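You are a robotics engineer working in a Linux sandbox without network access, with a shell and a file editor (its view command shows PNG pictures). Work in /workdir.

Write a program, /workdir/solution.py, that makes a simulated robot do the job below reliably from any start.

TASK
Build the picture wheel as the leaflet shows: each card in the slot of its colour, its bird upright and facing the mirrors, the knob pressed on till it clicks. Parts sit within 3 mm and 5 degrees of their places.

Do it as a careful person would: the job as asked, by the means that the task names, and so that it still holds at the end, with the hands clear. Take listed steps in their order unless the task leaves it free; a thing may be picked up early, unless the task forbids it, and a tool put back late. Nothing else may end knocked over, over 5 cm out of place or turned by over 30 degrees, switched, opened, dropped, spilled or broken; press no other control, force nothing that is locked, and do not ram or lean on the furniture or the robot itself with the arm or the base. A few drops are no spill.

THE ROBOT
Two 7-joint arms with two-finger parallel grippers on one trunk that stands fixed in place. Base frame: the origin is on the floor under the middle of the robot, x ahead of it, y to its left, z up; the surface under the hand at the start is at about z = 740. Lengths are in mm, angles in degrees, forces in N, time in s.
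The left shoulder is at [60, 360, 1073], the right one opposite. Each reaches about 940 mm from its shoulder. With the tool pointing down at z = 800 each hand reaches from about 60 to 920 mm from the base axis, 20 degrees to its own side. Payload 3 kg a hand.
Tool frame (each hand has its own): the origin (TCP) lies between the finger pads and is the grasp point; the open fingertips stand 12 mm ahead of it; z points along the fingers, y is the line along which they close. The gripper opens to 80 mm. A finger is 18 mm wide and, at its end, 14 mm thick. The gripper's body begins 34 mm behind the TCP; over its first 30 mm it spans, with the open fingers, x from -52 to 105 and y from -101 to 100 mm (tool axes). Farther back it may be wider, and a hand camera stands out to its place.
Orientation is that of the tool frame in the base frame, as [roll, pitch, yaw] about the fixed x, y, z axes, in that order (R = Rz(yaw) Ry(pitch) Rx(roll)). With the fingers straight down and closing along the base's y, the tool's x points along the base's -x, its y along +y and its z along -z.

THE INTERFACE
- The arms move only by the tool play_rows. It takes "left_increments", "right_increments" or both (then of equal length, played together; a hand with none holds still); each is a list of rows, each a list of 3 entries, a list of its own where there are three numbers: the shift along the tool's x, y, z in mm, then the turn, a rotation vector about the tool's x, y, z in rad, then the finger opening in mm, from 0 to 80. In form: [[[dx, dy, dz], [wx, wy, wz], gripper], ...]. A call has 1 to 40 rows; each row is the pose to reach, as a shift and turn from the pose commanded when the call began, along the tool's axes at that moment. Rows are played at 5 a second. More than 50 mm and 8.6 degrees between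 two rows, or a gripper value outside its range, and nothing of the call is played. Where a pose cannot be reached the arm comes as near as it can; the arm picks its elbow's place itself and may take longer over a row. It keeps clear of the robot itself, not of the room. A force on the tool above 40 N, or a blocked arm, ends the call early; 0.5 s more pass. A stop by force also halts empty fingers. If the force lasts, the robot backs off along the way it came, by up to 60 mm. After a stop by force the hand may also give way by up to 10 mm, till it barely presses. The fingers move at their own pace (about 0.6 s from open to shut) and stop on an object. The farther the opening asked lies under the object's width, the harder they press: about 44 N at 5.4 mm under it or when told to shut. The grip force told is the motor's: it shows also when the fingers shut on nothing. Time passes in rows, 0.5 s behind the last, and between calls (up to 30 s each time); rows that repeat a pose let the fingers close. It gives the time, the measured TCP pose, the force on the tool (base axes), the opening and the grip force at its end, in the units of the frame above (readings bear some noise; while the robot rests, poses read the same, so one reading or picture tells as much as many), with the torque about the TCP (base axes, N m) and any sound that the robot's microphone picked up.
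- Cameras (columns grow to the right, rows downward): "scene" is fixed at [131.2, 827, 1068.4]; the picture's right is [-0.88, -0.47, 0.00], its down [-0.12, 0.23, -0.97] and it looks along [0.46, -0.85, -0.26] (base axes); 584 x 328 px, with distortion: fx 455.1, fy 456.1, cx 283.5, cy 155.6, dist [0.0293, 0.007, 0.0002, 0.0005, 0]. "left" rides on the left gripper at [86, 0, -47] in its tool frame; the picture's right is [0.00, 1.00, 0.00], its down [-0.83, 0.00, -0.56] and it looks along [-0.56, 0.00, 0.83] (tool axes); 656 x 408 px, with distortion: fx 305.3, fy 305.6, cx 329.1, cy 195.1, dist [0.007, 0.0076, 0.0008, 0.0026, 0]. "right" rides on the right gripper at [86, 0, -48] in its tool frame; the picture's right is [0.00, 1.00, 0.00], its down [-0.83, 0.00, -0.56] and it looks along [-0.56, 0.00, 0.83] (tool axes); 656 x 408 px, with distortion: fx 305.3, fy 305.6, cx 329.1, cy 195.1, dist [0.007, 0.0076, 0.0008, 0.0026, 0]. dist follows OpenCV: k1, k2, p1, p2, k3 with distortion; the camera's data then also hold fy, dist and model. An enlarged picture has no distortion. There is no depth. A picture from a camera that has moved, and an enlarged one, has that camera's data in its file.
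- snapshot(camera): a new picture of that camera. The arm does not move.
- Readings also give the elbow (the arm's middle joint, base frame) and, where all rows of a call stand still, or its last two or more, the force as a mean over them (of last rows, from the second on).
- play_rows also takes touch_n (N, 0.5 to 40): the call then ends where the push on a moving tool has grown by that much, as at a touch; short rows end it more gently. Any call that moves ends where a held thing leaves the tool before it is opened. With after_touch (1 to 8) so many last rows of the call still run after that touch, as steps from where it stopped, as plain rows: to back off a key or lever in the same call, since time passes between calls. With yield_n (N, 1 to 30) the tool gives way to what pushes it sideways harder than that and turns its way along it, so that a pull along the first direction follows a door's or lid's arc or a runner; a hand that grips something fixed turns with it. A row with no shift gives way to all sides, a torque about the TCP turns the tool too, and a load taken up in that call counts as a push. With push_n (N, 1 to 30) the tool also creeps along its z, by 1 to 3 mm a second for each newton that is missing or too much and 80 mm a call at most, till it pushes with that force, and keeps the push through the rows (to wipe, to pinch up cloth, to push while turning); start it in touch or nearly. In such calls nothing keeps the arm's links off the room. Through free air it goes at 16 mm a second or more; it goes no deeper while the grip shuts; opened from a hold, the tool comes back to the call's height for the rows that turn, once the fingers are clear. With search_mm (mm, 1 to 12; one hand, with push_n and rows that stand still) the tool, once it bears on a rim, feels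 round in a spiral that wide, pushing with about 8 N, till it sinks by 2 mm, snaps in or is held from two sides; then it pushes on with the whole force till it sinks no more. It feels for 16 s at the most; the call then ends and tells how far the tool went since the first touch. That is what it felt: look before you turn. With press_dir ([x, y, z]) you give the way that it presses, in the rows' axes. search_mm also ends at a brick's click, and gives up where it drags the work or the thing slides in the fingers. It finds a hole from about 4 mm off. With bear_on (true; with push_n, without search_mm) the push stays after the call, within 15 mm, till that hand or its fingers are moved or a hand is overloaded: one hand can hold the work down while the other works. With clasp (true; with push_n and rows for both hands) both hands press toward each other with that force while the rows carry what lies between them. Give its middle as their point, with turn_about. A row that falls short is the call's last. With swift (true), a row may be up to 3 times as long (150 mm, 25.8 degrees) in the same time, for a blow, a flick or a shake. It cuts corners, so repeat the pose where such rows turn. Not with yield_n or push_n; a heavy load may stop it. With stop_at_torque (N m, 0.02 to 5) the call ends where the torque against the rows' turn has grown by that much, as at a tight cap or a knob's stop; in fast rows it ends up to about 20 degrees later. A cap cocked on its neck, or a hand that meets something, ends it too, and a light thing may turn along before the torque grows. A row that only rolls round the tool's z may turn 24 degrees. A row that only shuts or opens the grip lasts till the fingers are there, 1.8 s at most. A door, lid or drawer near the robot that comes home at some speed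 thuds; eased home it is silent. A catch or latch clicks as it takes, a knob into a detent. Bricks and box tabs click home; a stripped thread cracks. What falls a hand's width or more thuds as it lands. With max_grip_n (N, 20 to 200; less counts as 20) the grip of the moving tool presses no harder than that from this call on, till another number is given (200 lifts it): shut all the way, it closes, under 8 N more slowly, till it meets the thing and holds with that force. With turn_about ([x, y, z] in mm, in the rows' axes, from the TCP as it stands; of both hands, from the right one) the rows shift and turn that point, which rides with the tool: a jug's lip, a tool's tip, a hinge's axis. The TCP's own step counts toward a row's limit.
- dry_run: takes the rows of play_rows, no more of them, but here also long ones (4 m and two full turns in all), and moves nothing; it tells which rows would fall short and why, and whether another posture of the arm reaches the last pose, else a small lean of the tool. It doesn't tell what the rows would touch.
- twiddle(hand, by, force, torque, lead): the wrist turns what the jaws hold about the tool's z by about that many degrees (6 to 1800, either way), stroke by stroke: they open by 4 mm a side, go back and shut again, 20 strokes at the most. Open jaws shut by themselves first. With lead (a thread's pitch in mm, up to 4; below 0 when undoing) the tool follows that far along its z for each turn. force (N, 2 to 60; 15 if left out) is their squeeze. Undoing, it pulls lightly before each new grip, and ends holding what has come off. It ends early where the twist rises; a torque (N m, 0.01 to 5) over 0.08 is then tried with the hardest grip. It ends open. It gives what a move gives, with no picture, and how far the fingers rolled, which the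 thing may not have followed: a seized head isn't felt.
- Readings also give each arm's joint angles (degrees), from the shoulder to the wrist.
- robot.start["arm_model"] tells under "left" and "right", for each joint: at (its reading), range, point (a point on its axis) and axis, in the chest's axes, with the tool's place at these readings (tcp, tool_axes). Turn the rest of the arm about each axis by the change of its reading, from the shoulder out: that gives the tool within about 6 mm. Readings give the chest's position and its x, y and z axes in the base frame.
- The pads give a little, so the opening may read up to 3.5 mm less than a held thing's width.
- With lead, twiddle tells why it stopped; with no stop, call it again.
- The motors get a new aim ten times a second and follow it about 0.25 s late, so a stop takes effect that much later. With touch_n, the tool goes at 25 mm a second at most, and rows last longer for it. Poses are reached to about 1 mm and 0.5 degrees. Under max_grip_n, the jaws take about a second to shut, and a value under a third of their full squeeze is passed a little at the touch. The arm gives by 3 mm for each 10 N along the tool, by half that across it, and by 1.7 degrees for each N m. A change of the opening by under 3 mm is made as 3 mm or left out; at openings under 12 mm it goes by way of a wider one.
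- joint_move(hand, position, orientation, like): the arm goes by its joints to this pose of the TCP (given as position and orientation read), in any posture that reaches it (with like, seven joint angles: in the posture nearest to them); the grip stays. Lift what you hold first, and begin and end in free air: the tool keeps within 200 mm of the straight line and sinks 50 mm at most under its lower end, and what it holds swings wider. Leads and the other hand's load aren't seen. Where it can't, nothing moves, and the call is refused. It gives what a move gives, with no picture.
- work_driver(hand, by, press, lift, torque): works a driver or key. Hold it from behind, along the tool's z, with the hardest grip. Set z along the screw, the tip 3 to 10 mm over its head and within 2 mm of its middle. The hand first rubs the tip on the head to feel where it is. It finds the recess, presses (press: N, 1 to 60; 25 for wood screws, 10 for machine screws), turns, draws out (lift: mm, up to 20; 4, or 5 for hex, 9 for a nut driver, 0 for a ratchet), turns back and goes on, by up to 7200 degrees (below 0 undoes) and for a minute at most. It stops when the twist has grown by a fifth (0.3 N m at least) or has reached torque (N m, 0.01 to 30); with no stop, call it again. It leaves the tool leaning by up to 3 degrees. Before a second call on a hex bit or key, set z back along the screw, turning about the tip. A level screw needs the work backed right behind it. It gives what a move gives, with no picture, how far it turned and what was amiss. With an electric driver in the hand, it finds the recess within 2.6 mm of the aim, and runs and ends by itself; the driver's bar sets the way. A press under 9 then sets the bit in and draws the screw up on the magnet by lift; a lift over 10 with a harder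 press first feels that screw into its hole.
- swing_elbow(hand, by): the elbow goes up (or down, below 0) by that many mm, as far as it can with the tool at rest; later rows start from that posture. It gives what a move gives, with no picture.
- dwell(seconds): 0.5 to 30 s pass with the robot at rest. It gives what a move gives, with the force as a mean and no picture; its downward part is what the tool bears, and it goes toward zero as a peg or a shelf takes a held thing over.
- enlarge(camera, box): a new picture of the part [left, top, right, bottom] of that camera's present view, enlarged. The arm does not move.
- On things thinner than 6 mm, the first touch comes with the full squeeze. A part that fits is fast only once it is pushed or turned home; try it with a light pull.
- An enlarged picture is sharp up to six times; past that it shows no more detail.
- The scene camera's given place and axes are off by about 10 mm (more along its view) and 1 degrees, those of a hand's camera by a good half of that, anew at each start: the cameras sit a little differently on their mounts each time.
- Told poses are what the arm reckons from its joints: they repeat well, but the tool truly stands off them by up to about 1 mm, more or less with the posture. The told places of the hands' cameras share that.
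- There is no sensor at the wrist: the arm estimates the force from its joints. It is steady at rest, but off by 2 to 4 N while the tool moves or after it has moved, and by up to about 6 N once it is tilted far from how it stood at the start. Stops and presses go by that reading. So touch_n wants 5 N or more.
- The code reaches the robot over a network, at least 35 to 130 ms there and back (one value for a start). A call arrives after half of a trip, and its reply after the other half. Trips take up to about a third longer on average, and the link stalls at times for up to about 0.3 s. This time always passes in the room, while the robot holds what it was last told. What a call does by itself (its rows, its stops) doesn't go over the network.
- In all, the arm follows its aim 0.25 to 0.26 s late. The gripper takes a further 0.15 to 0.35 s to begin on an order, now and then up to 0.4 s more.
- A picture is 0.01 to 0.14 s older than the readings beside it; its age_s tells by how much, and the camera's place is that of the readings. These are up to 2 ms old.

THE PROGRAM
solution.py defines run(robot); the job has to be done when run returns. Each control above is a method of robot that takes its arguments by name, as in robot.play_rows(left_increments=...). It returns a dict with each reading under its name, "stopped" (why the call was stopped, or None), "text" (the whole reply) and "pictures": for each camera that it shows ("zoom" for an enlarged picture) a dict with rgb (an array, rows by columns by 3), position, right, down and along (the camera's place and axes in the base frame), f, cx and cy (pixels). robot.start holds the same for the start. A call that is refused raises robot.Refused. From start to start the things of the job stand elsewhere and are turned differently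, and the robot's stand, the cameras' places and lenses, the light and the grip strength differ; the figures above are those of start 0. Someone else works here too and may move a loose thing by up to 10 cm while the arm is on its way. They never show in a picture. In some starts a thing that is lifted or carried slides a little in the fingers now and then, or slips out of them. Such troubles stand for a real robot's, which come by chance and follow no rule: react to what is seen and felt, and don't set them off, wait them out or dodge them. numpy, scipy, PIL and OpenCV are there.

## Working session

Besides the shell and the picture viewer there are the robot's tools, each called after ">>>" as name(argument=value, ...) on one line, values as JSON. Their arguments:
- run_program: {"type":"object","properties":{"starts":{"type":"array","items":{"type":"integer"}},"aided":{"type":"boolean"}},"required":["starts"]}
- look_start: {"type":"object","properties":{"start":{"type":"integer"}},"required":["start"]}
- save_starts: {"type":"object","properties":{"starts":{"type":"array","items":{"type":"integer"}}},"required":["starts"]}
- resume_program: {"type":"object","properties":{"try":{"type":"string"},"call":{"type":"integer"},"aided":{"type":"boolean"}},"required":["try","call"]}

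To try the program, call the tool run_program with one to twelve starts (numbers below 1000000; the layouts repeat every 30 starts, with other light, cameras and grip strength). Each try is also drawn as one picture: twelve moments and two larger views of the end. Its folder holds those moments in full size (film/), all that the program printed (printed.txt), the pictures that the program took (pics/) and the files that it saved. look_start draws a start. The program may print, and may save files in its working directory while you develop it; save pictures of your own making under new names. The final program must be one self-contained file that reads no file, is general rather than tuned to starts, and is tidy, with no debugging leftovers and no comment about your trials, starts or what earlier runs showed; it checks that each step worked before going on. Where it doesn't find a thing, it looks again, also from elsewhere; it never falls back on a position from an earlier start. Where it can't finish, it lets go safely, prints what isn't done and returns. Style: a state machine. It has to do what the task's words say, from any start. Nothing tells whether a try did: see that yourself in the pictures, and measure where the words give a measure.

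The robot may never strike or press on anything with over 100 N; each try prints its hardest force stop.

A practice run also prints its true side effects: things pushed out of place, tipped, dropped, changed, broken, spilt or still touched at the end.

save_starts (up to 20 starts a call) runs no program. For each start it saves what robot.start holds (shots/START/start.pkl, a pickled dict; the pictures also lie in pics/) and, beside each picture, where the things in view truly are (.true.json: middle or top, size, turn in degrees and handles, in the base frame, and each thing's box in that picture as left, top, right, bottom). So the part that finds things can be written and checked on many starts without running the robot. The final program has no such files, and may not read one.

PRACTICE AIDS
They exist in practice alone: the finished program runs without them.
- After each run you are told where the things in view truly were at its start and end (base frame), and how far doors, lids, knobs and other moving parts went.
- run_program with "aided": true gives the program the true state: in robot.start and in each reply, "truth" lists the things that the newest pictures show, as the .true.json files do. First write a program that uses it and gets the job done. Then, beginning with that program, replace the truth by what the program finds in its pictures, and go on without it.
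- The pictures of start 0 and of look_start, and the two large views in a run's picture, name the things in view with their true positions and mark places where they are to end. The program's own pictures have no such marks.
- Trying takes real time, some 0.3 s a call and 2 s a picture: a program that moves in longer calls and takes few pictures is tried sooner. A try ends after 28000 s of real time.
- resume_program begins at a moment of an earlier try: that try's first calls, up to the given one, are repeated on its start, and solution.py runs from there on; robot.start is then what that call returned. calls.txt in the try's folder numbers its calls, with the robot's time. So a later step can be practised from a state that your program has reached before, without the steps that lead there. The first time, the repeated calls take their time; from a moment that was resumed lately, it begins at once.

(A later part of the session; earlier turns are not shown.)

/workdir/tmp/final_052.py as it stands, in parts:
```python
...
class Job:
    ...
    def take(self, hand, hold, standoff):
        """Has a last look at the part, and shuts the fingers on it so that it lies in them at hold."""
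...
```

>>> run_program(starts=[222,223,224,225,226,227,228,229,230,231,232,233], aided=false)

```text
start 222: the program ran to its end; ended at 633 s after 387 calls; force stops 0; side effects: none; picture: runs/052_start222/film.png
truly, at the start (base frame, mm): walnut wheel foot middle [600.0, 43.0, 799.0], turned 116.0 degrees; brass bearing middle [553.0, 306.0, 753.0], turned -86.0 degrees; slotted platter middle [687.0, 314.0, 762.0], turned -42.0 degrees; mirror drum middle [775.0, -154.0, 779.0], turned -110.0 degrees; red bird card middle [645.0, -177.0, 774.0], turned -85.0 degrees; orange bird card middle [580.0, -237.0, 774.0], turned -85.0 degrees; yellow bird card middle [655.0, -284.0, 774.0], turned -85.0 degrees; green bird card middle [570.0, -129.0, 774.0], turned -85.0 degrees; teal bird card middle [585.0, -291.0, 774.0], turned -85.0 degrees; blue bird card middle [650.0, -231.0, 774.0], turned -85.0 degrees; purple bird card middle [575.0, -183.0, 774.0], turned -85.0 degrees; pink bird card middle [640.0, -123.0, 774.0], turned -85.0 degrees; ball knob middle [539.0, -149.0, 759.0], turned -140.0 degrees; platter board middle [652.0, 312.0, 750.0], turned -87.0 degrees; bird card board middle [672.0, -201.0, 748.0], turned -85.0 degrees
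truly, at the end (base frame, mm): walnut wheel foot middle [599.0, 43.0, 799.0], turned 116.0 degrees; brass bearing middle [600.0, 43.0, 775.0], turned -56.0 degrees; slotted platter middle [599.0, 43.0, 794.0], turned -155.0 degrees; mirror drum middle [599.0, 43.0, 817.0], turned 24.0 degrees; red bird card middle [629.0, -20.0, 812.0], turned -155.0 degrees; orange bird card middle [575.0, -22.0, 812.0], turned 160.0 degrees; yellow bird card middle [536.0, 14.0, 812.0], turned 115.0 degrees; green bird card middle [534.0, 67.0, 812.0], turned 70.0 degrees; teal bird card middle [570.0, 107.0, 812.0], turned 25.0 degrees; blue bird card middle [623.0, 109.0, 812.0], turned -20.0 degrees; purple bird card middle [663.0, 73.0, 812.0], turned -66.0 degrees; pink bird card middle [665.0, 20.0, 812.0], turned -110.0 degrees; ball knob middle [599.0, 43.0, 861.0], turned -179.0 degrees; platter board middle [652.0, 312.0, 750.0], turned -87.0 degrees
orange: the orange is not where it was
The picture wheel is built.

start 223: the program ran to its end; ended at 697 s after 435 calls; force stops 0; side effects: none; picture: runs/052_start223/film.png
truly, at the start (base frame, mm): walnut wheel foot middle [514.0, -46.0, 799.0], turned -90.0 degrees; brass bearing middle [529.0, 385.0, 753.0], turned -38.0 degrees; slotted platter middle [681.0, 290.0, 762.0], turned -52.0 degrees; mirror drum middle [651.0, -169.0, 779.0], turned 100.0 degrees; red bird card middle [596.0, -219.0, 774.0], turned -92.0 degrees; orange bird card middle [524.0, -271.0, 774.0], turned -92.0 degrees; yellow bird card middle [592.0, -327.0, 774.0], turned -92.0 degrees; green bird card middle [528.0, -163.0, 774.0], turned -92.0 degrees; teal bird card middle [523.0, -325.0, 774.0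], turned -92.0 degrees; blue bird card middle [594.0, -273.0, 774.0], turned -92.0 degrees; purple bird card middle [526.0, -217.0, 774.0], turned -92.0 degrees; pink bird card middle [597.0, -165.0, 774.0], turned -92.0 degrees; ball knob middle [774.0, -253.0, 751.0], turned -87.0 degrees; bird card board middle [620.0, -247.0, 748.0], turned -92.0 degrees; platter board middle [647.0, 294.0, 750.0], turned -97.0 degrees
truly, at the end (base frame, mm): walnut wheel foot middle [514.0, -45.0, 799.0], turned -90.0 degrees; brass bearing middle [514.0, -45.0, 775.0], turned 50.0 degrees; slotted platter middle [515.0, -45.0, 794.0], turned -157.0 degrees; mirror drum middle [514.0, -45.0, 817.0], turned -23.0 degrees; red bird card middle [542.0, -110.0, 812.0], turned -157.0 degrees; orange bird card middle [488.0, -111.0, 812.0], turned 158.0 degrees; yellow bird card middle [450.0, -73.0, 812.0], turned 113.0 degrees; green bird card middle [450.0, -20.0, 812.0], turned 68.0 degrees; teal bird card middle [487.0, 19.0, 812.0], turned 23.0 degrees; blue bird card middle [541.0, 19.0, 812.0], turned -22.0 degrees; purple bird card middle [579.0, -18.0, 812.0], turned -67.0 degrees; pink bird card middle [580.0, -72.0, 812.0], turned -112.0 degrees; ball knob middle [514.0, -45.0, 861.0], turned -78.0 degrees; platter board middle [647.0, 294.0, 750.0], turned -97.0 degrees; bird card board middle [622.0, -247.0, 748.0], turned -92.0 degrees
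purple: the purple slipped out of the fingers
The picture wheel is built.

start 224: the program ran to its end; ended at 654 s after 404 calls; force stops 0; side effects: none; picture: runs/052_start224/film.png
truly, at the start (base frame, mm): walnut wheel foot middle [566.0, 17.0, 799.0], turned 173.0 degrees; brass bearing middle [586.0, 431.0, 753.0], turned -78.0 degrees; slotted platter middle [733.0, 346.0, 762.0], turned -49.0 degrees; mirror drum middle [797.0, -109.0, 778.0], turned 110.0 degrees; red bird card middle [689.0, -194.0, 774.0], turned -93.0 degrees; orange bird card middle [616.0, -245.0, 774.0], turned -93.0 degrees; yellow bird card middle [683.0, -302.0, 774.0], turned -93.0 degrees; green bird card middle [622.0, -137.0, 774.0], turned -93.0 degrees; teal bird card middle [613.0, -299.0, 774.0], turned -93.0 degrees; blue bird card middle [686.0, -248.0, 774.0], turned -93.0 degrees; purple bird card middle [619.0, -191.0, 774.0], turned -93.0 degrees; pink bird card middle [692.0, -141.0, 774.0], turned -93.0 degrees; ball knob middle [544.0, -286.0, 751.0], turned 148.0 degrees; bird card board middle [712.0, -223.0, 748.0], turned -93.0 degrees
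truly, at the end (base frame, mm): walnut wheel foot middle [566.0, 17.0, 799.0], turned 173.0 degrees; brass bearing middle [566.0, 17.0, 775.0], turned 8.0 degrees; slotted platter middle [566.0, 17.0, 794.0], turned -156.0 degrees; mirror drum middle [566.0, 17.0, 817.0], turned -112.0 degrees; red bird card middle [594.0, -47.0, 812.0], turned -156.0 degrees; orange bird card middle [540.0, -48.0, 812.0], turned 159.0 degrees; yellow bird card middle [502.0, -11.0, 812.0], turned 114.0 degrees; green bird card middle [501.0, 42.0, 812.0], turned 69.0 degrees; teal bird card middle [537.0, 81.0, 812.0], turned 24.0 degrees; blue bird card middle [591.0, 82.0, 812.0], turned -21.0 degrees; purple bird card middle [630.0, 45.0, 812.0], turned -66.0 degrees; pink bird card middle [631.0, -9.0, 812.0], turned -111.0 degrees; ball knob middle [566.0, 17.0, 861.0], turned 93.0 degrees; platter board middle [698.0, 349.0, 750.0], turned -94.0 degrees
The picture wheel is built.

start 225: the program ran to its end; ended at 672 s after 421 calls; force stops 0; side effects: none; picture: runs/052_start225/film.png
truly, at the start (base frame, mm): walnut wheel foot middle [574.0, 90.0, 799.0], turned 35.0 degrees; brass bearing middle [494.0, 332.0, 753.0], turned -82.0 degrees; slotted platter middle [628.0, 351.0, 762.0], turned -37.0 degrees; mirror drum middle [593.0, -189.0, 779.0], turned 28.0 degrees; red bird card middle [524.0, -199.0, 774.0], turned -90.0 degrees; orange bird card middle [454.0, -253.0, 774.0], turned -90.0 degrees; yellow bird card middle [525.0, -307.0, 774.0], turned -90.0 degrees; green bird card middle [454.0, -145.0, 774.0], turned -90.0 degrees; teal bird card middle [455.0, -307.0, 774.0], turned -90.0 degrees; blue bird card middle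 [524.0, -253.0, 774.0], turned -90.0 degrees; purple bird card middle [454.0, -199.0, 774.0], turned -90.0 degrees; pink bird card middle [524.0, -145.0, 774.0], turned -90.0 degrees; ball knob middle [713.0, -263.0, 751.0], turned -5.0 degrees; bird card board middle [549.0, -226.0, 748.0], turned -90.0 degrees
truly, at the end (base frame, mm): walnut wheel foot middle [574.0, 90.0, 799.0], turned 35.0 degrees; brass bearing middle [574.0, 90.0, 775.0], turned -51.0 degrees; slotted platter middle [574.0, 90.0, 794.0], turned -155.0 degrees; mirror drum middle [574.0, 90.0, 817.0], turned 160.0 degrees; red bird card middle [603.0, 27.0, 812.0], turned -155.0 degrees; orange bird card middle [550.0, 25.0, 812.0], turned 159.0 degrees; yellow bird card middle [511.0, 61.0, 812.0], turned 114.0 degrees; green bird card middle [508.0, 114.0, 812.0], turned 70.0 degrees; teal bird card middle [544.0, 154.0, 812.0], turned 25.0 degrees; blue bird card middle [598.0, 156.0, 812.0], turned -20.0 degrees; purple bird card middle [637.0, 120.0, 812.0], turned -65.0 degrees; pink bird card middle [639.0, 66.0, 812.0], turned -110.0 degrees; ball knob middle [574.0, 90.0, 861.0], turned -65.0 degrees; platter board middle [593.0, 346.0, 750.0], turned -82.0 degrees; bird card board middle [550.0, -226.0, 748.0], turned -90.0 degrees
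teal: the teal slipped out of the fingers
The picture wheel is built.

start 226: the program ran to its end; ended at 689 s after 415 calls; force stops 0; side effects: none; picture: runs/052_start226/film.png
truly, at the start (base frame, mm): walnut wheel foot middle [485.0, 64.0, 799.0], turned 156.0 degrees; brass bearing middle [453.0, 341.0, 753.0], turned 114.0 degrees; slotted platter middle [608.0, 352.0, 762.0], turned -36.0 degrees; mirror drum middle [673.0, -153.0, 779.0], turned -42.0 degrees; red bird card middle [577.0, -195.0, 774.0], turned -100.0 degrees; orange bird card middle [499.0, -236.0, 774.0], turned -100.0 degrees; yellow bird card middle [558.0, -302.0, 774.0], turned -100.0 degrees; green bird card middle [518.0, -130.0, 774.0], turned -100.0 degrees; teal bird card middle [489.0, -290.0, 774.0], turned -100.0 degrees; blue bird card middle [568.0, -249.0, 774.0], turned -100.0 degrees; purple bird card middle [508.0, -183.0, 774.0], turned -100.0 degrees; pink bird card middle [586.0, -142.0, 774.0], turned -100.0 degrees; ball knob middle [455.0, -293.0, 759.0], turned -14.0 degrees; bird card board middle [597.0, -226.0, 748.0], turned -100.0 degrees
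truly, at the end (base frame, mm): walnut wheel foot middle [485.0, 64.0, 799.0], turned 156.0 degrees; brass bearing middle [485.0, 64.0, 775.0], turned 155.0 degrees; slotted platter middle [485.0, 64.0, 794.0], turned -156.0 degrees; mirror drum middle [485.0, 64.0, 817.0], turned 158.0 degrees; red bird card middle [513.0, 0.0, 812.0], turned -156.0 degrees; orange bird card middle [460.0, -1.0, 812.0], turned 159.0 degrees; yellow bird card middle [421.0, 35.0, 812.0], turned 114.0 degrees; green bird card middle [419.0, 89.0, 812.0], turned 69.0 degrees; teal bird card middle [456.0, 128.0, 812.0], turned 24.0 degrees; blue bird card middle [510.0, 130.0, 812.0], turned -20.0 degrees; purple bird card middle [548.0, 93.0, 812.0], turned -66.0 degrees; pink bird card middle [550.0, 40.0, 812.0], turned -111.0 degrees; ball knob middle [485.0, 64.0, 861.0], turned -2.0 degrees; platter board middle [573.0, 347.0, 750.0], turned -81.0 degrees; bird card board middle [594.0, -226.0, 748.0], turned -100.0 degrees
The picture wheel is built.

start 227: the program ran to its end; ended at 655 s after 402 calls; force stops 0; side effects: none; picture: runs/052_start227/film.png
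truly, at the start (base frame, mm): walnut wheel foot middle [514.0, -75.0, 799.0], turned -170.0 degrees; brass bearing middle [412.0, 233.0, 753.0], turned -72.0 degrees; slotted platter middle [575.0, 242.0, 762.0], turned -47.0 degrees; mirror drum middle [650.0, -353.0, 779.0], turned 90.0 degrees; red bird card middle [517.0, -295.0, 774.0], turned -95.0 degrees; orange bird card middle [442.0, -343.0, 774.0], turned -95.0 degrees; yellow bird card middle [507.0, -402.0, 774.0], turned -95.0 degrees; green bird card middle [452.0, -235.0, 774.0], turned -95.0 degrees; teal bird card middle [438.0, -396.0, 774.0], turned -95.0 degrees; blue bird card middle [512.0, -349.0, 774.0], turned -95.0 degrees; purple bird card middle [447.0, -289.0, 774.0], turned -95.0 degrees; pink bird card middle [521.0, -241.0, 774.0], turned -95.0 degrees; ball knob middle [573.0, -375.0, 759.0], turned 78.0 degrees; bird card board middle [539.0, -324.0, 748.0], turned -95.0 degrees
truly, at the end (base frame, mm): walnut wheel foot middle [514.0, -75.0, 799.0], turned -170.0 degrees; brass bearing middle [514.0, -75.0, 775.0], turned 9.0 degrees; slotted platter middle [514.0, -76.0, 794.0], turned -156.0 degrees; mirror drum middle [514.0, -76.0, 817.0], turned -112.0 degrees; red bird card middle [543.0, -140.0, 812.0], turned -155.0 degrees; orange bird card middle [489.0, -141.0, 812.0], turned 159.0 degrees; yellow bird card middle [451.0, -105.0, 812.0], turned 114.0 degrees; green bird card middle [448.0, -51.0, 812.0], turned 69.0 degrees; teal bird card middle [485.0, -12.0, 812.0], turned 24.0 degrees; blue bird card middle [539.0, -10.0, 812.0], turned -21.0 degrees; purple bird card middle [578.0, -47.0, 812.0], turned -66.0 degrees; pink bird card middle [580.0, -100.0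, 812.0], turned -111.0 degrees; ball knob middle [514.0, -75.0, 861.0], turned 10.0 degrees; bird card board middle [538.0, -324.0, 748.0], turned -95.0 degrees; platter board middle [540.0, 243.0, 750.0], turned -92.0 degrees
The picture wheel is built.

start 228: the program ran to its end; ended at 657 s after 404 calls; force stops 0; side effects: none; picture: runs/052_start228/film.png
truly, at the start (base frame, mm): walnut wheel foot middle [653.0, 21.0, 799.0], turned -47.0 degrees; brass bearing middle [521.0, 270.0, 752.0], turned -50.0 degrees; slotted platter middle [690.0, 261.0, 762.0], turned -44.0 degrees; mirror drum middle [731.0, -207.0, 779.0], turned -152.0 degrees; red bird card middle [578.0, -240.0, 774.0], turned -88.0 degrees; orange bird card middle [510.0, -296.0, 774.0], turned -88.0 degrees; yellow bird card middle [581.0, -348.0, 774.0], turned -88.0 degrees; green bird card middle [507.0, -188.0, 774.0], turned -88.0 degrees; teal bird card middle [511.0, -350.0, 774.0], turned -88.0 degrees; blue bird card middle [580.0, -294.0, 774.0], turned -88.0 degrees; purple bird card middle [508.0, -242.0, 774.0], turned -88.0 degrees; pink bird card middle [577.0, -186.0, 774.0], turned -88.0 degrees; ball knob middle [701.0, -317.0, 759.0], turned 159.0 degrees; bird card board middle [604.0, -266.0, 748.0], turned -88.0 degrees; platter board middle [655.0, 260.0, 750.0], turned -89.0 degrees
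truly, at the end (base frame, mm): walnut wheel foot middle [654.0, 21.0, 799.0], turned -47.0 degrees; brass bearing middle [654.0, 21.0, 775.0], turned -50.0 degrees; slotted platter middle [653.0, 21.0, 794.0], turned -156.0 degrees; mirror drum middle [653.0, 21.0, 817.0], turned 23.0 degrees; red bird card middle [682.0, -43.0, 812.0], turned -156.0 degrees; orange bird card middle [629.0, -45.0, 812.0], turned 159.0 degrees; yellow bird card middle [590.0, -8.0, 812.0], turned 114.0 degrees; green bird card middle [588.0, 46.0, 812.0], turned 69.0 degrees; teal bird card middle [624.0, 85.0, 812.0], turned 24.0 degrees; blue bird card middle [678.0, 86.0, 812.0], turned -21.0 degrees; purple bird card middle [717.0, 50.0, 812.0], turned -66.0 degrees; pink bird card middle [719.0, -3.0, 812.0], turned -111.0 degrees; ball knob middle [654.0, 21.0, 861.0], turned 94.0 degrees; bird card board middle [603.0, -266.0, 748.0], turned -89.0 degrees; platter board middle [655.0, 261.0, 750.0], turned -89.0 degrees
The picture wheel is built.

start 229: the program ran to its end; ended at 619 s after 385 calls; force stops 0; side effects: none; picture: runs/052_start229/film.png
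truly, at the start (base frame, mm): walnut wheel foot middle [617.0, -74.0, 799.0], turned 37.0 degrees; brass bearing middle [593.0, 303.0, 753.0], turned -31.0 degrees; slotted platter middle [728.0, 215.0, 762.0], turned -61.0 degrees; mirror drum middle [809.0, -240.0, 779.0], turned 70.0 degrees; red bird card middle [655.0, -283.0, 774.0], turned -90.0 degrees; orange bird card middle [585.0, -337.0, 774.0], turned -90.0 degrees; yellow bird card middle [655.0, -391.0, 774.0], turned -90.0 degrees; green bird card middle [585.0, -229.0, 774.0], turned -90.0 degrees; teal bird card middle [585.0, -391.0, 774.0], turned -90.0 degrees; blue bird card middle [655.0, -337.0, 774.0], turned -90.0 degrees; purple bird card middle [585.0, -283.0, 774.0], turned -90.0 degrees; pink bird card middle [655.0, -229.0, 774.0], turned -90.0 degrees; ball knob middle [799.0, -431.0, 752.0], turned -112.0 degrees; bird card board middle [680.0, -310.0, 748.0], turned -90.0 degrees; platter board middle [694.0, 225.0, 750.0], turned -106.0 degrees
truly, at the end (base frame, mm): walnut wheel foot middle [617.0, -74.0, 799.0], turned 37.0 degrees; brass bearing middle [617.0, -74.0, 775.0], turned 58.0 degrees; slotted platter middle [616.0, -74.0, 794.0], turned 158.0 degrees; mirror drum middle [617.0, -74.0, 817.0], turned 156.0 degrees; red bird card middle [591.0, -139.0, 812.0], turned 158.0 degrees; orange bird card middle [551.0, -102.0, 812.0], turned 113.0 degrees; yellow bird card middle [551.0, -48.0, 812.0], turned 68.0 degrees; green bird card middle [589.0, -9.0, 812.0], turned 23.0 degrees; teal bird card middle [634.0, -160.0, 741.0], turned 98.0 degrees; blue bird card middle [681.0, -46.0, 812.0], turned -67.0 degrees; purple bird card middle [682.0, -100.0,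 812.0], turned -112.0 degrees; pink bird card middle [644.0, -138.0, 812.0], turned -157.0 degrees; ball knob middle [799.0, -431.0, 752.0], turned -113.0 degrees; bird card board middle [680.0, -310.0, 748.0], turned -90.0 degrees
drum: the drum slipped out of the fingers
teal: the teal slipped out of the fingers
teal: the teal is not in its place on the wheel
teal: there is no way to take the teal
teal: there is no way to take the teal
teal: there is no way to take the teal
teal: there is no way to take the teal
teal: there is no way to take the teal
teal: there is no way to take the teal
teal: there is no way to take the teal
teal: there is no way to take the teal
Not done: teal, knob

start 230: the program ran to its end; ended at 664 s after 401 calls; force stops 0; side effects: none; picture: runs/052_start230/film.png
truly, at the start (base frame, mm): walnut wheel foot middle [610.0, 85.0, 799.0], turned 4.0 degrees; brass bearing middle [501.0, 319.0, 753.0], turned 12.0 degrees; slotted platter middle [665.0, 320.0, 762.0], turned -45.0 degrees; mirror drum middle [752.0, -67.0, 776.0], turned 93.0 degrees; red bird card middle [630.0, -165.0, 774.0], turned -95.0 degrees; orange bird card middle [556.0, -212.0, 774.0], turned -95.0 degrees; yellow bird card middle [620.0, -273.0, 774.0], turned -95.0 degrees; green bird card middle [565.0, -105.0, 774.0], turned -95.0 degrees; teal bird card middle [551.0, -266.0, 774.0], turned -95.0 degrees; blue bird card middle [625.0, -219.0, 774.0], turned -95.0 degrees; purple bird card middle [560.0, -159.0, 774.0], turned -95.0 degrees; pink bird card middle [635.0, -111.0, 774.0], turned -95.0 degrees; ball knob middle [519.0, -261.0, 759.0], turned 149.0 degrees; platter board middle [630.0, 320.0, 750.0], turned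 -90.0 degrees; bird card board middle [653.0, -194.0, 748.0], turned -95.0 degrees
truly, at the end (base frame, mm): walnut wheel foot middle [610.0, 85.0, 799.0], turned 4.0 degrees; brass bearing middle [610.0, 84.0, 775.0], turned 68.0 degrees; slotted platter middle [610.0, 84.0, 794.0], turned -154.0 degrees; mirror drum middle [610.0, 85.0, 817.0], turned -111.0 degrees; red bird card middle [640.0, 21.0, 812.0], turned -154.0 degrees; orange bird card middle [587.0, 18.0, 812.0], turned 161.0 degrees; yellow bird card middle [547.0, 54.0, 812.0], turned 116.0 degrees; green bird card middle [544.0, 107.0, 812.0], turned 71.0 degrees; teal bird card middle [579.0, 147.0, 812.0], turned 26.0 degrees; blue bird card middle [633.0, 151.0, 812.0], turned -19.0 degrees; purple bird card middle [673.0, 115.0, 812.0], turned -64.0 degrees; pink bird card middle [676.0, 62.0, 812.0], turned -109.0 degrees; ball knob middle [610.0, 85.0, 861.0], turned 146.0 degrees; platter board middle [630.0, 320.0, 750.0], turned -90.0 degrees
The picture wheel is built.

start 231: the program ran to its end; ended at 648 s after 410 calls; force stops 0; side effects: none; picture: runs/052_start231/film.png
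truly, at the start (base frame, mm): walnut wheel foot middle [459.0, 71.0, 799.0], turned 84.0 degrees; brass bearing middle [412.0, 390.0, 753.0], turned 73.0 degrees; slotted platter middle [583.0, 335.0, 762.0], turned -33.0 degrees; mirror drum middle [579.0, -116.0, 779.0], turned 166.0 degrees; red bird card middle [497.0, -192.0, 774.0], turned -91.0 degrees; orange bird card middle [425.0, -244.0, 774.0], turned -91.0 degrees; yellow bird card middle [494.0, -300.0, 774.0], turned -91.0 degrees; green bird card middle [428.0, -136.0, 774.0], turned -91.0 degrees; teal bird card middle [424.0, -298.0, 774.0], turned -91.0 degrees; blue bird card middle [495.0, -246.0, 774.0], turned -91.0 degrees; purple bird card middle [427.0, -190.0, 774.0], turned -91.0 degrees; pink bird card middle [498.0, -138.0, 774.0], turned -91.0 degrees; ball knob middle [674.0, -145.0, 751.0], turned -129.0 degrees; platter board middle [549.0, 328.0, 750.0], turned -78.0 degrees; bird card board middle [521.0, -219.0, 748.0], turned -91.0 degrees; picture wheel leaflet middle [889.0, 25.0, 873.0], turned -73.0 degrees
truly, at the end (base frame, mm): walnut wheel foot middle [459.0, 71.0, 799.0], turned 84.0 degrees; slotted platter middle [459.0, 72.0, 794.0], turned -156.0 degrees; mirror drum middle [459.0, 72.0, 817.0], turned -23.0 degrees; red bird card middle [488.0, 8.0, 812.0], turned -156.0 degrees; orange bird card middle [435.0, 6.0, 812.0], turned 159.0 degrees; yellow bird card middle [396.0, 43.0, 812.0], turned 115.0 degrees; green bird card middle [394.0, 96.0, 812.0], turned 70.0 degrees; teal bird card middle [430.0, 136.0, 812.0], turned 25.0 degrees; blue bird card middle [484.0, 137.0, 812.0], turned -21.0 degrees; purple bird card middle [523.0, 101.0, 812.0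], turned -65.0 degrees; pink bird card middle [525.0, 48.0, 812.0], turned -111.0 degrees; ball knob middle [459.0, 71.0, 861.0], turned -161.0 degrees; platter board middle [549.0, 328.0, 750.0], turned -78.0 degrees; bird card board middle [521.0, -219.0, 748.0], turned -91.0 degrees
The picture wheel is built.

start 232: the program ran to its end; ended at 634 s after 393 calls; force stops 0; side effects: none; picture: runs/052_start232/film.png
truly, at the start (base frame, mm): walnut wheel foot middle [579.0, -29.0, 799.0], turned -31.0 degrees; brass bearing middle [523.0, 278.0, 753.0], turned -95.0 degrees; slotted platter middle [673.0, 217.0, 762.0], turned -54.0 degrees; mirror drum middle [738.0, -145.0, 771.0], turned 96.0 degrees; red bird card middle [616.0, -291.0, 774.0], turned -95.0 degrees; orange bird card middle [542.0, -340.0, 774.0], turned -95.0 degrees; yellow bird card middle [608.0, -399.0, 774.0], turned -95.0 degrees; green bird card middle [551.0, -232.0, 774.0], turned -95.0 degrees; teal bird card middle [538.0, -393.0, 774.0], turned -95.0 degrees; blue bird card middle [612.0, -345.0, 774.0], turned -95.0 degrees; purple bird card middle [547.0, -286.0, 774.0], turned -95.0 degrees; pink bird card middle [621.0, -238.0, 774.0], turned -95.0 degrees; ball knob middle [572.0, -368.0, 759.0], turned 100.0 degrees; bird card board middle [639.0, -320.0, 748.0], turned -95.0 degrees; platter board middle [638.0, 222.0, 750.0], turned -99.0 degrees
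truly, at the end (base frame, mm): walnut wheel foot middle [579.0, -29.0, 799.0], turned -31.0 degrees; brass bearing middle [579.0, -29.0, 775.0], turned 3.0 degrees; slotted platter middle [579.0, -29.0, 794.0], turned -156.0 degrees; mirror drum middle [579.0, -29.0, 817.0], turned -112.0 degrees; red bird card middle [608.0, -93.0, 812.0], turned -155.0 degrees; orange bird card middle [555.0, -95.0, 812.0], turned 160.0 degrees; yellow bird card middle [516.0, -59.0, 812.0], turned 114.0 degrees; green bird card middle [513.0, -5.0, 812.0], turned 69.0 degrees; teal bird card middle [550.0, 34.0, 812.0], turned 25.0 degrees; blue bird card middle [604.0, 36.0, 812.0], turned -20.0 degrees; purple bird card middle [643.0, -1.0, 812.0], turned -65.0 degrees; pink bird card middle [645.0, -53.0, 812.0], turned -110.0 degrees; ball knob middle [579.0, -29.0, 861.0], turned 70.0 degrees; bird card board middle [639.0, -320.0, 748.0], turned -95.0 degrees; platter board middle [638.0, 222.0, 750.0], turned -99.0 degrees
bearing: it does not sit right
The picture wheel is built.

start 233: the program ran to its end; ended at 767 s after 466 calls; force stops 0; side effects: none; picture: runs/052_start233/film.png
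truly, at the start (base frame, mm): walnut wheel foot middle [379.0, 49.0, 799.0], turned -115.0 degrees; brass bearing middle [376.0, 344.0, 753.0], turned -86.0 degrees; slotted platter middle [511.0, 353.0, 762.0], turned -41.0 degrees; mirror drum middle [526.0, -92.0, 777.0], turned 157.0 degrees; red bird card middle [463.0, -187.0, 774.0], turned -92.0 degrees; orange bird card middle [391.0, -238.0, 774.0], turned -92.0 degrees; yellow bird card middle [459.0, -295.0, 774.0], turned -92.0 degrees; green bird card middle [395.0, -131.0, 774.0], turned -92.0 degrees; teal bird card middle [389.0, -292.0, 774.0], turned -92.0 degrees; blue bird card middle [461.0, -241.0, 774.0], turned -92.0 degrees; purple bird card middle [393.0, -185.0, 774.0], turned -92.0 degrees; pink bird card middle [465.0, -133.0, 774.0], turned -92.0 degrees; ball knob middle [546.0, -265.0, 759.0], turned -17.0 degrees; picture wheel leaflet middle [816.0, 168.0, 873.0], turned -98.0 degrees; bird card board middle [487.0, -215.0, 748.0], turned -92.0 degrees
truly, at the end (base frame, mm): walnut wheel foot middle [379.0, 49.0, 799.0], turned -115.0 degrees; slotted platter middle [379.0, 49.0, 794.0], turned -157.0 degrees; mirror drum middle [379.0, 49.0, 817.0], turned -113.0 degrees; red bird card middle [407.0, -15.0, 812.0], turned -156.0 degrees; orange bird card middle [353.0, -16.0, 812.0], turned 158.0 degrees; yellow bird card middle [315.0, 22.0, 812.0], turned 113.0 degrees; green bird card middle [314.0, 75.0, 812.0], turned 68.0 degrees; teal bird card middle [352.0, 114.0, 812.0], turned 24.0 degrees; blue bird card middle [405.0, 114.0, 812.0], turned -22.0 degrees; purple bird card middle [443.0, 77.0, 812.0], turned -67.0 degrees; pink bird card middle [444.0, 23.0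, 812.0], turned -112.0 degrees; ball knob middle [379.0, 49.0, 861.0], turned -115.0 degrees; platter board middle [476.0, 350.0, 750.0], turned -86.0 degrees; bird card board middle [487.0, -215.0, 748.0], turned -92.0 degrees
drum: the drum is not where it was
The picture wheel is built.
```

```bash
cd /workdir && cmp solution.py tmp/final_052.py && echo "solution.py is the tested final build"; ls runs/052_start229 runs/052_start229/film; grep -h "" runs/052_start229/printed.txt | head -20
```

```text
solution.py is the tested final build
runs/052_start229:
calls.txt
film
film.png
pics
printed.txt
solution.py

runs/052_start229/film:
00_0s.png
01_25s.png
02_49s.png
03_90s.png
04_114s.png
05_152s.png
06_190s.png
07_240s.png
08_299s.png
09_411s.png
10_508s.png
11_619s.png
drum: the drum slipped out of the fingers
teal: the teal slipped out of the fingers
teal: the teal is not in its place on the wheel
teal: there is no way to take the teal
teal: there is no way to take the teal
teal: there is no way to take the teal
teal: there is no way to take the teal
teal: there is no way to take the teal
teal: there is no way to take the teal
teal: there is no way to take the teal
teal: there is no way to take the teal
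Not done: teal, knob
```

View /workdir/runs/052_start229/film.png

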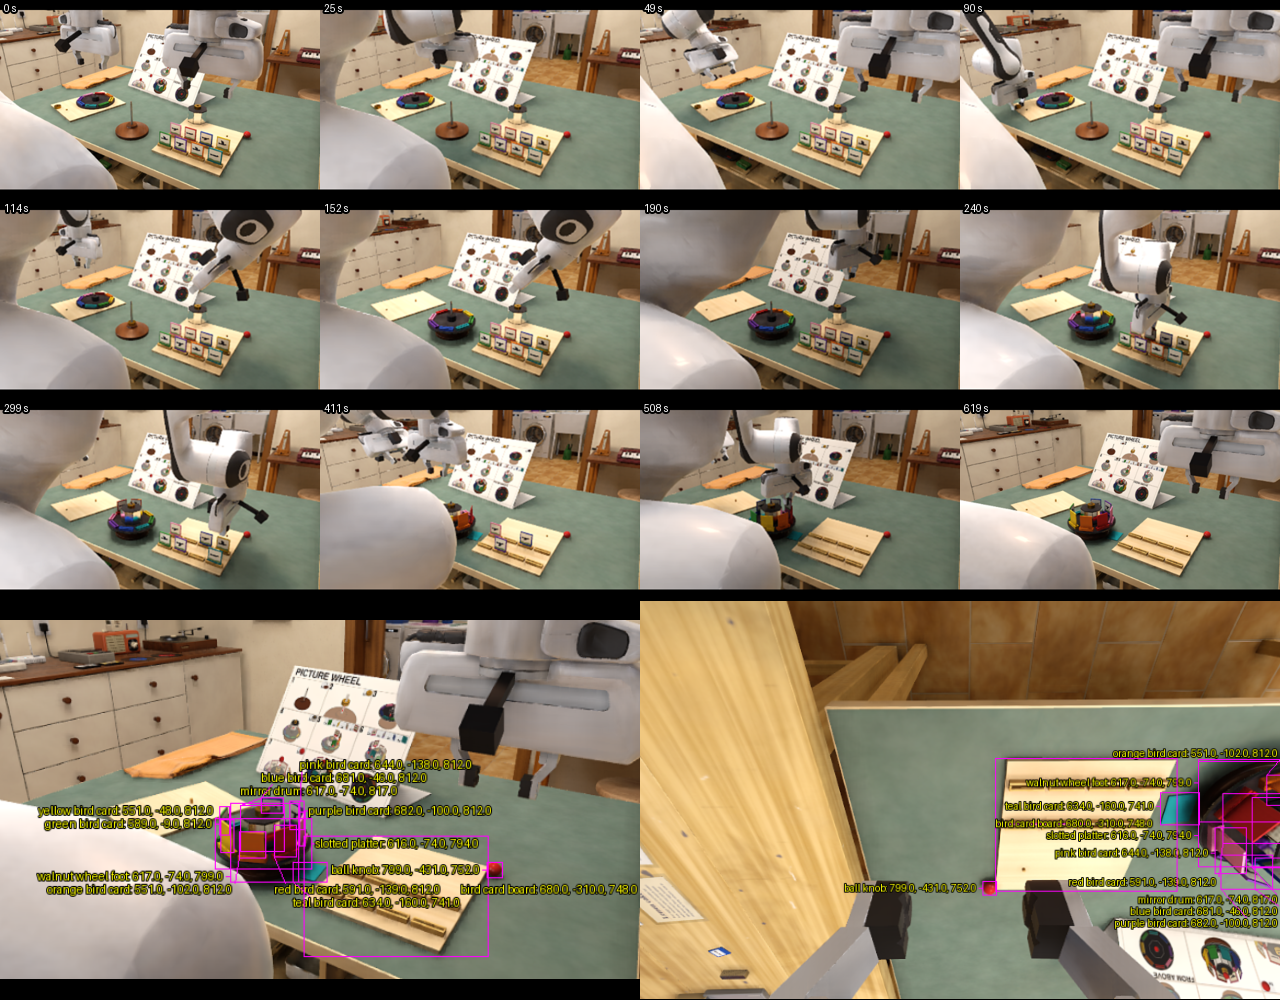

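View /workdir/runs/052_start225/film.png

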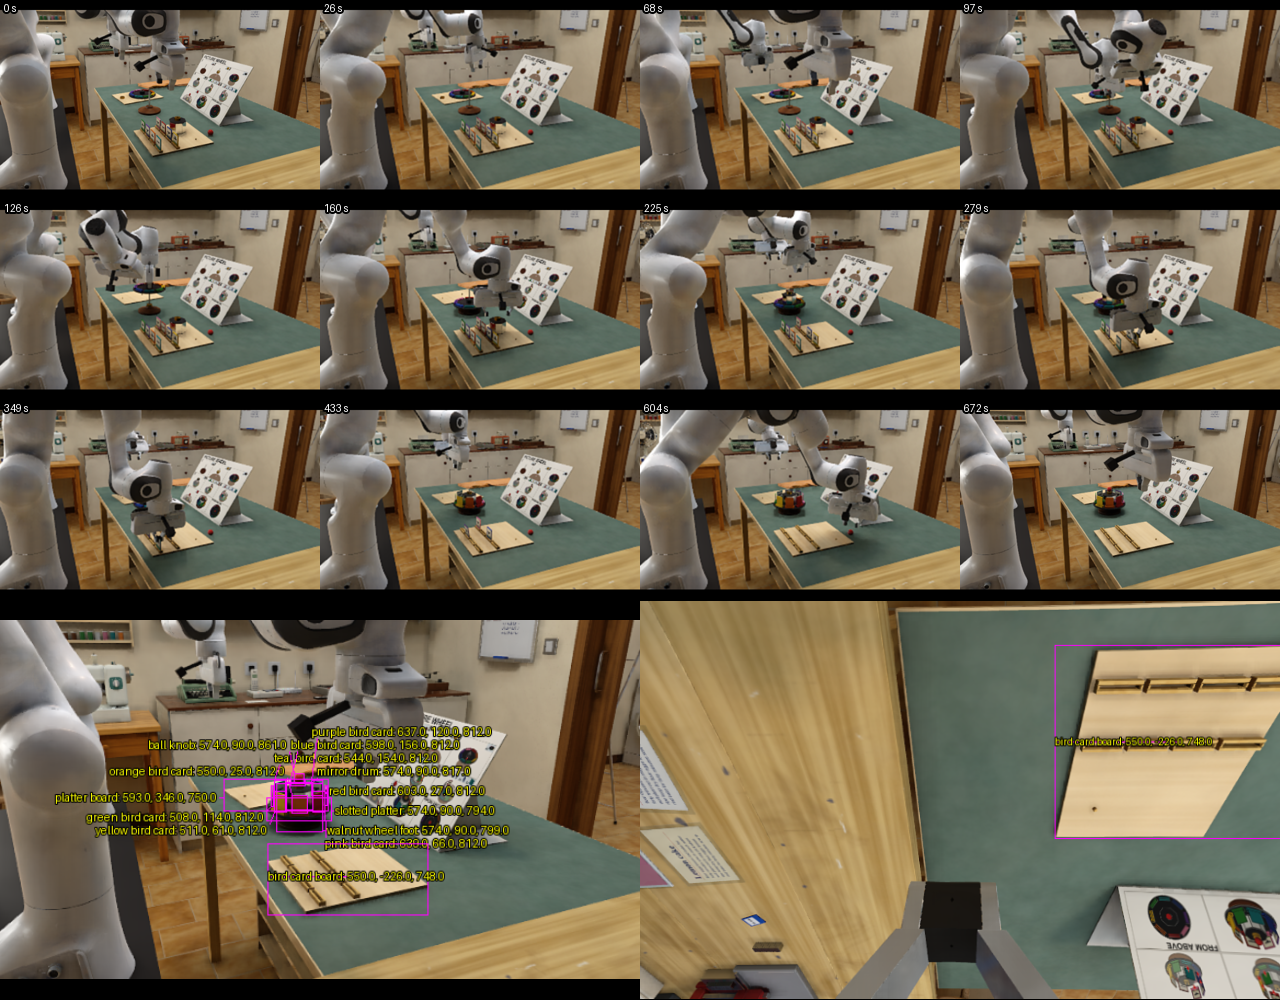

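```bash
cd /workdir && cat > tmp/last.py <<'E'
import sys,glob,os,cv2,numpy as np
rows=[]
for run in sys.argv[1:]:
    fs=sorted(glob.glob(f'/workdir/runs/{run}/pics/*_zoom.png'),key=lambda f:int(os.path.basename(f).split('_')[0]))[-4:-1]
    ims=[cv2.resize(cv2.imread(f),(656,408))[:,88:568].copy() for f in fs]
    cv2.putText(ims[0],run[-3:],(5,22),0,.7,(0,255,255),2); rows.append(np.hstack(ims))
cv2.imwrite('/workdir/tmp/a.png',np.vstack(rows))
E
python tmp/last.py 052_start223 052_start225
```

```text
(no output)
```

View /workdir/tmp/a.png

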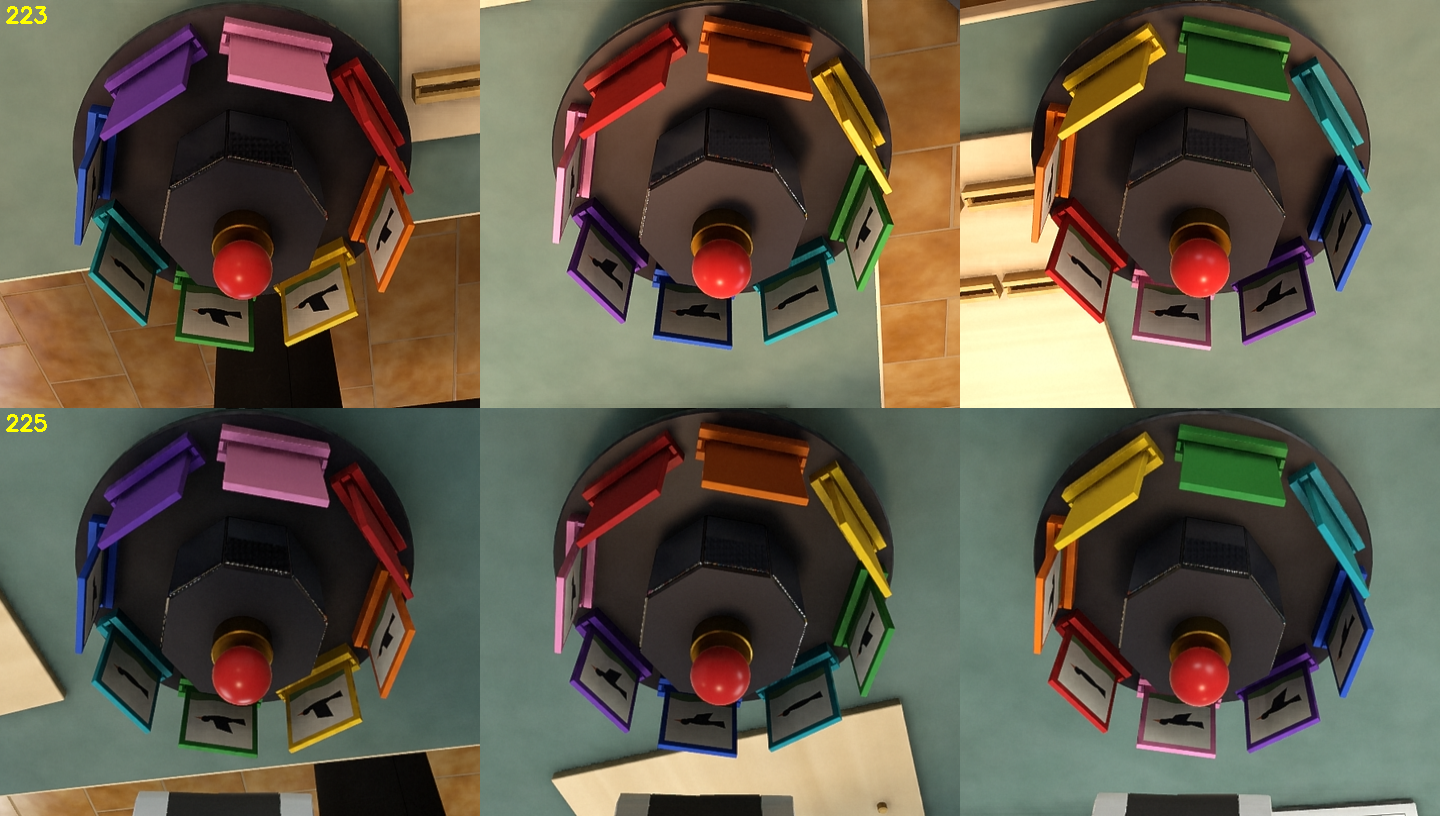

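```bash
cd /workdir
cat dev/inject.py; sed -n 1,200p dev/hooks.py | cut -c1-210
```

```text
# ---- practice only: lets a carried part go at a random row
import random as _rnd, os as _os
_rnd.seed(_os.urandom(8))
_PLAN = {n: _rnd.randint(1, 22) for n in ORDER if _rnd.random() < globals().get('_P', {}).get(n, globals().get('_P', {}).get('card', 0) * (n in COLOURS))}
_play0 = Hand.play
def _play(s, rows, **o):
    n = s.part
    if n in _PLAN and s.opening == 0 and not o and _SNAPS[-1][1] in ('grasp', 'aim') and np.abs(rows[-1][0]).max() > 5:
        if _PLAN[n] > len(rows): _PLAN[n] -= len(rows)
        else:
            k = _PLAN.pop(n); w = min(80.0, s.width + 7)
            more = [[r[0], r[1], w] for r in rows[k:k + 2]] or [[rows[-1][0], rows[-1][1], w]]
            s.part = None; _play0(s, rows[:k] + more + [more[-1]]); s.part = n
            _say('  INJECTED drop of', n, 'at', s.tool[:3, 3])
            try: _play0(s, [[[0.] * 3, [0.] * 3, 0.]] * 3)
            finally:
                s.robot.enlarge(camera=s.name, box=[0, 0, 656, 408]); _say('  LANDED', *[(t['centre'], t['tilt'], t['yaw']) for k, (t, c) in _TRUTH.items() if k == _TN.get(n, n + ' bird card') and c > len(_LOG) - 4])
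            return None
    return _play0(s, rows, **o)
Hand.play = _play


# ================= dev hooks (not part of the final program)
import pickle as _pk, time as _time, traceback as _tb
np.set_printoptions(precision=1, suppress=True, linewidth=200)
_TN = {'foot': 'walnut wheel foot', 'bearing': 'brass bearing', 'platter': 'slotted platter', 'drum': 'mirror drum', 'knob': 'ball knob'}
_LOG, _TRUTH, _OUT = [], {}, []
def _say(*a):
    _OUT.append(' '.join(str(x) for x in a))
    if globals().get('_LIVE'): print(_OUT[-1])
class _Rec:
    def __init__(s, r): s.r, s.start, s.Refused, s.clock = r, r.start, r.Refused, 0; _LOG.append(('start', {}, r.start))
    def __getattr__(s, m):
        def call(**kw):
            try: rep = getattr(s.r, m)(**kw)
            except s.Refused as e:
                _LOG.append((m, kw, str(e))); _say('  REFUSED', e); raise
            lite = dict(rep)
            if 'pictures' in rep: lite['pictures'] = {k: {a: b for a, b in p.items() if a != 'rgb'} for k, p in rep['pictures'].items()}
            _LOG.append((m, kw, lite)); s.clock = rep.get('clock', s.clock)
            for t in rep.get('truth') or []: _TRUTH[t['name']] = (t, len(_LOG) - 1)
            if m != 'enlarge':
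                extra = [l for l in rep['text'].split('\n') if not l.startswith(('left_', 'right_', 'chest', 'clock', 'stops so far')) and 'joints allow' not in l and l.strip()]
                if extra:
                    h = 'left' if 'left_increments' in kw else 'right'
                    _say('  #%d' % (len(_LOG) - 1), h, rep.get(h + '_position'), 'F', rep.get(h + '_wrist_force'), 'w', rep.get(h + '_grip_width'), ' | '.join(extra)[:200])
            return rep
        return call
def _vs(name, at):
    t, n = _TRUTH.get(_TN.get(name, name + ' bird card'), (None, 0))
    if t is None or n < len(_LOG) - 3: return ''
    mid = {'foot': 59.5, 'bearing': 0, 'platter': 14, 'drum': 31, 'knob': 0}.get(name, 26)
    per = {'platter': 360, 'drum': 45}.get(name, 360); off = {'platter': 90, 'drum': 0}.get(name, -90)
    yaw = '' if name in ('foot', 'bearing', 'knob') else 'dyaw %.1f' % wrap(bearing_of(at[:3, 0]) - t['yaw'] - off, per)
    return 'ERR %s tilt %.0f/%s %s' % (carry(at, Z * mid) - t['centre'], angle(at[:3, 2], Z), t['tilt'], yaw)
def _wrap(cls, m, after):
    f = getattr(cls, m)
    def g(s, *a, **k):
        r = f(s, *a, **k); after(s, r, *a, **k); return r
    setattr(cls, m, g)
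_wrap(Job, 'measure', lambda s, r, hand, name, rough, *a: _say('  measure', name, r, s.scene.at[name][:3, 3] if r else rough[:3, 3], _vs(name, s.scene.at[name]) if r else '', 'q %.2f' % _LASTFIT[0][0].quality))
def _rel(s):
    a, b = _TRUTH.get(_TN.get(s.name, s.name + ' bird card')), _TRUTH.get(_TN['foot'])
    if not a or not b: return ''
    mid = {'bearing': 0, 'platter': 14, 'drum': 31, 'knob': 0}.get(s.name, 26)
    return 'REL %s' % (carry(s.hand.load, Z * mid) - a[0]['centre'] - carry(s.scene.at['foot'], Z * 59.5) + b[0]['centre'])
_wrap(Job, 'refit_load', lambda s, r, *a, **k: _say('  load moved %.1f' % r, 'hold', s.hand.hold[:3, 3], 'lean %.1f' % angle(s.hand.hold[:3, 2], -Z), _rel(s), 'q', [round(float(b.quality), 2) for b in _LASTFIT[
_wrap(Scene, 'seated_fit', lambda s, r, views, name: _say('  at seat', name, 'q %.2f' % r.quality, 'off', (inverse(s.seat(name)) @ r.pose)[:3, 3], 'lean %.1f' % angle(r.pose[:3, 2], Z), 'yaw %.1f' % wrap(bearin
_wrap(Job, 'calibrate', lambda s, r, hand: _say('  calibrated', hand.name, hand.eye[:3, 3], s.scene.at['foot'][:3, 3], _vs('foot', s.scene.at['foot']), 'q %.2f' % _LASTFIT[0][0].quality))
_wrap(Job, 'best_grasp', lambda s, r, h, n: r[1] is not None and _say('  grasp at', h.name, r[1][:3, 3], 'yaw %.0f' % wrap(yaw_of(r[1])), 'lean %.0f' % angle(r[1][:3, 2], -Z), 'cost %.0f' % r[0]))
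_wrap(Job, 'best_meeting', lambda s, r: r and _say('  meeting: giver yaw %.0f lean %.0f, taker yaw %.0f lean %.0f' % (yaw_of(r[0]), angle(r[0][:3, 2], -Z), yaw_of(r[0] @ r[1]), angle((r[0] @ r[1])[:3, 2], -Z)),
_wrap(Job, 'take', lambda s, r, hand, *a: _say('  took', hand.name, hand.width, hand.read('wrist_force'), hand.read('joint angles')))
_wrap(Job, 'straighten', lambda s, r, c: _say('  straightened', c))
_wrap(Job, 'twist_drum', lambda s, r, by, back: _say('  twisted drum %.1f' % by))
_wrap(Hand, 'lower', lambda s, r, *a, **k: _say('  lower left %.1f' % r, 'F', s.read('wrist_force')))
_wrap(Hand, 'raise_elbow', lambda s, r, at: _say('  elbow', s.name, _LOG[-2][2].get(s.name + '_joint angles'), '->', s.read('joint angles')))
_wrap(Hand, 'stay', lambda s, r, n, **k: 'push_n' in k and _say('  pushed', s.read('position'), s.read('wrist_force'), s.clicked))
_LASTFIT = [None]; _FITS = []
_fit = fit
def fit(views, bodies, *a, **k):
    r = _fit(views, bodies, *a, **k); _LASTFIT[0] = bodies
    if globals().get('_LIVE') and not __import__('os').environ.get('NOFITS'): _FITS.append((len(_LOG) - 1 - _SKEW[0], views, [Body(b.shapes, b.pose) for b in bodies], [b.quality for b in bodies], list(k.get('am
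    return r
_fh = find_hole
def find_hole(view, centre):
    w, sc = _fh(view, centre); _say('  hole', w * 10, 'alpha %.0f score %.2f' % (angle(w, -Z), sc), _TRUTH.get('ball knob', ({},))[0].get('tilt')); return w, sc
_SNAPS = []; _DEFAULTS = dict(sought=set(), missed=None, rechecked=set(), blocked=[], in_doubt=False, order=list(ORDER))
import copy as _copy
def _snap(j):
    plain = lambda o, skip: {k: v for k, v in vars(o).items() if k not in skip}
    lf = j.scene.leaflet
    return _copy.deepcopy(dict(job=plain(j, ('state', 'left', 'right', 'hand', 'other', 'scene', 'views')), hand=j.hand.name, scene=plain(j.scene, ('leaflet', 'wheel_shapes')),
        leaflet=None if lf is None else (lf.shapes[0].points, lf.pose), hands={h.name: (plain(h, ('robot', 'readings', 'mount')), vars(h.mount)) for h in (j.left, j.right)}))
def _restore(robot, d):
    j = Job.__new__(Job); readings = [robot.start]
    if not globals().get('_RESUMED_READING') is None and 'left_position' not in robot.start: readings = [_RESUMED_READING]
    for n, (hv, mv) in d['hands'].items():
        h = Hand.__new__(Hand); vars(h).update(hv); h.robot, h.readings = robot, readings; h.shoulder = np.array([60., 360 * h.side, 1073]); h.clicked = hv.get('clicked', False); h.stuck = hv.get('stuck', False
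    j.scene = Scene(); vars(j.scene).update(d['scene']); j.scene.set_built(j.scene.built)
    if d['leaflet']: j.scene.leaflet = Body([Shape(d['leaflet'][0])], d['leaflet'][1])
    vars(j).update(globals().get('_DEFAULTS', {})); vars(j).update(d['job']); j.views = []; j.hand = getattr(j, d['hand']); j.other = j.partner(j.hand)
    return j
def _state(m):
    f = getattr(Job, m)
    def g(s):
        _say('[%s %s] #%d t=%.0f' % (m, s.name, len(_LOG) - 1, s.left.robot.clock))
        _SNAPS.append((len(_LOG) - 1, m, _snap(s)))
        try: return f(s)
        except Trouble as e:
            _say('  TROUBLE', e, '#%d' % (len(_LOG) - 1), 'q', [round(float(b.quality), 2) for b in _LASTFIT[0] or []]); raise
    setattr(Job, m, g)
for _m in 'survey locate grasp inspect_card inspect_knob set_down aim insert check turn_wheel review recover give_up finish press hand_over push_down'.split():
    if hasattr(Job, _m): _state(_m)
_RESUMES = []
def _pick(robot):
    global _RESUME, _RESUMED_READING
    if _RESUMES: _RESUME, _RESUMED_READING, _ = min(_RESUMES, key=lambda e: abs(e[2] - robot.start['clock']))
def run(robot):
    global _JOB
    _pick(robot)
    rec = _Rec(robot); t0 = _time.process_time()
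    try:
        if globals().get('_RESUME'):
            _JOB = _restore(rec, _RESUME[2]); _JOB.state = getattr(_JOB, _RESUME[1]); _JOB.run()
        else:
            _JOB = Job(rec); _JOB.run()
    except Exception as e:
        if globals().get('_LIVE'): raise
        _say(_tb.format_exc()); print(_tb.format_exc()[-600:])
    finally:
        if not globals().get('_LIVE'):
            _pk.dump(_LOG, open('rec.pkl', 'wb')); _pk.dump(_SNAPS, open('snaps.pkl', 'wb')); open('trace.txt', 'w').write('\n'.join(_OUT) + '\n')
            print('calls', len(_LOG), 'clock', rec.clock, 'cpu %.0f' % (_time.process_time() - t0))
```

```bash
cd /workdir && ls runs/052_start229/pics | grep zoom | sort -n | tail -8; python - <<'E'
import glob,os,cv2,numpy as np
fs=sorted(glob.glob('/workdir/runs/052_start229/pics/*_zoom.png'),key=lambda f:int(os.path.basename(f).split('_')[0]))
cv2.imwrite('/workdir/tmp/a.png',np.hstack([cv2.resize(cv2.imread(f),(656,408)) for f in fs[-2:]]))
E
```

```text
423_zoom.json
423_zoom.png
426_zoom.json
426_zoom.png
428_zoom.json
428_zoom.png
430_zoom.json
430_zoom.png
```

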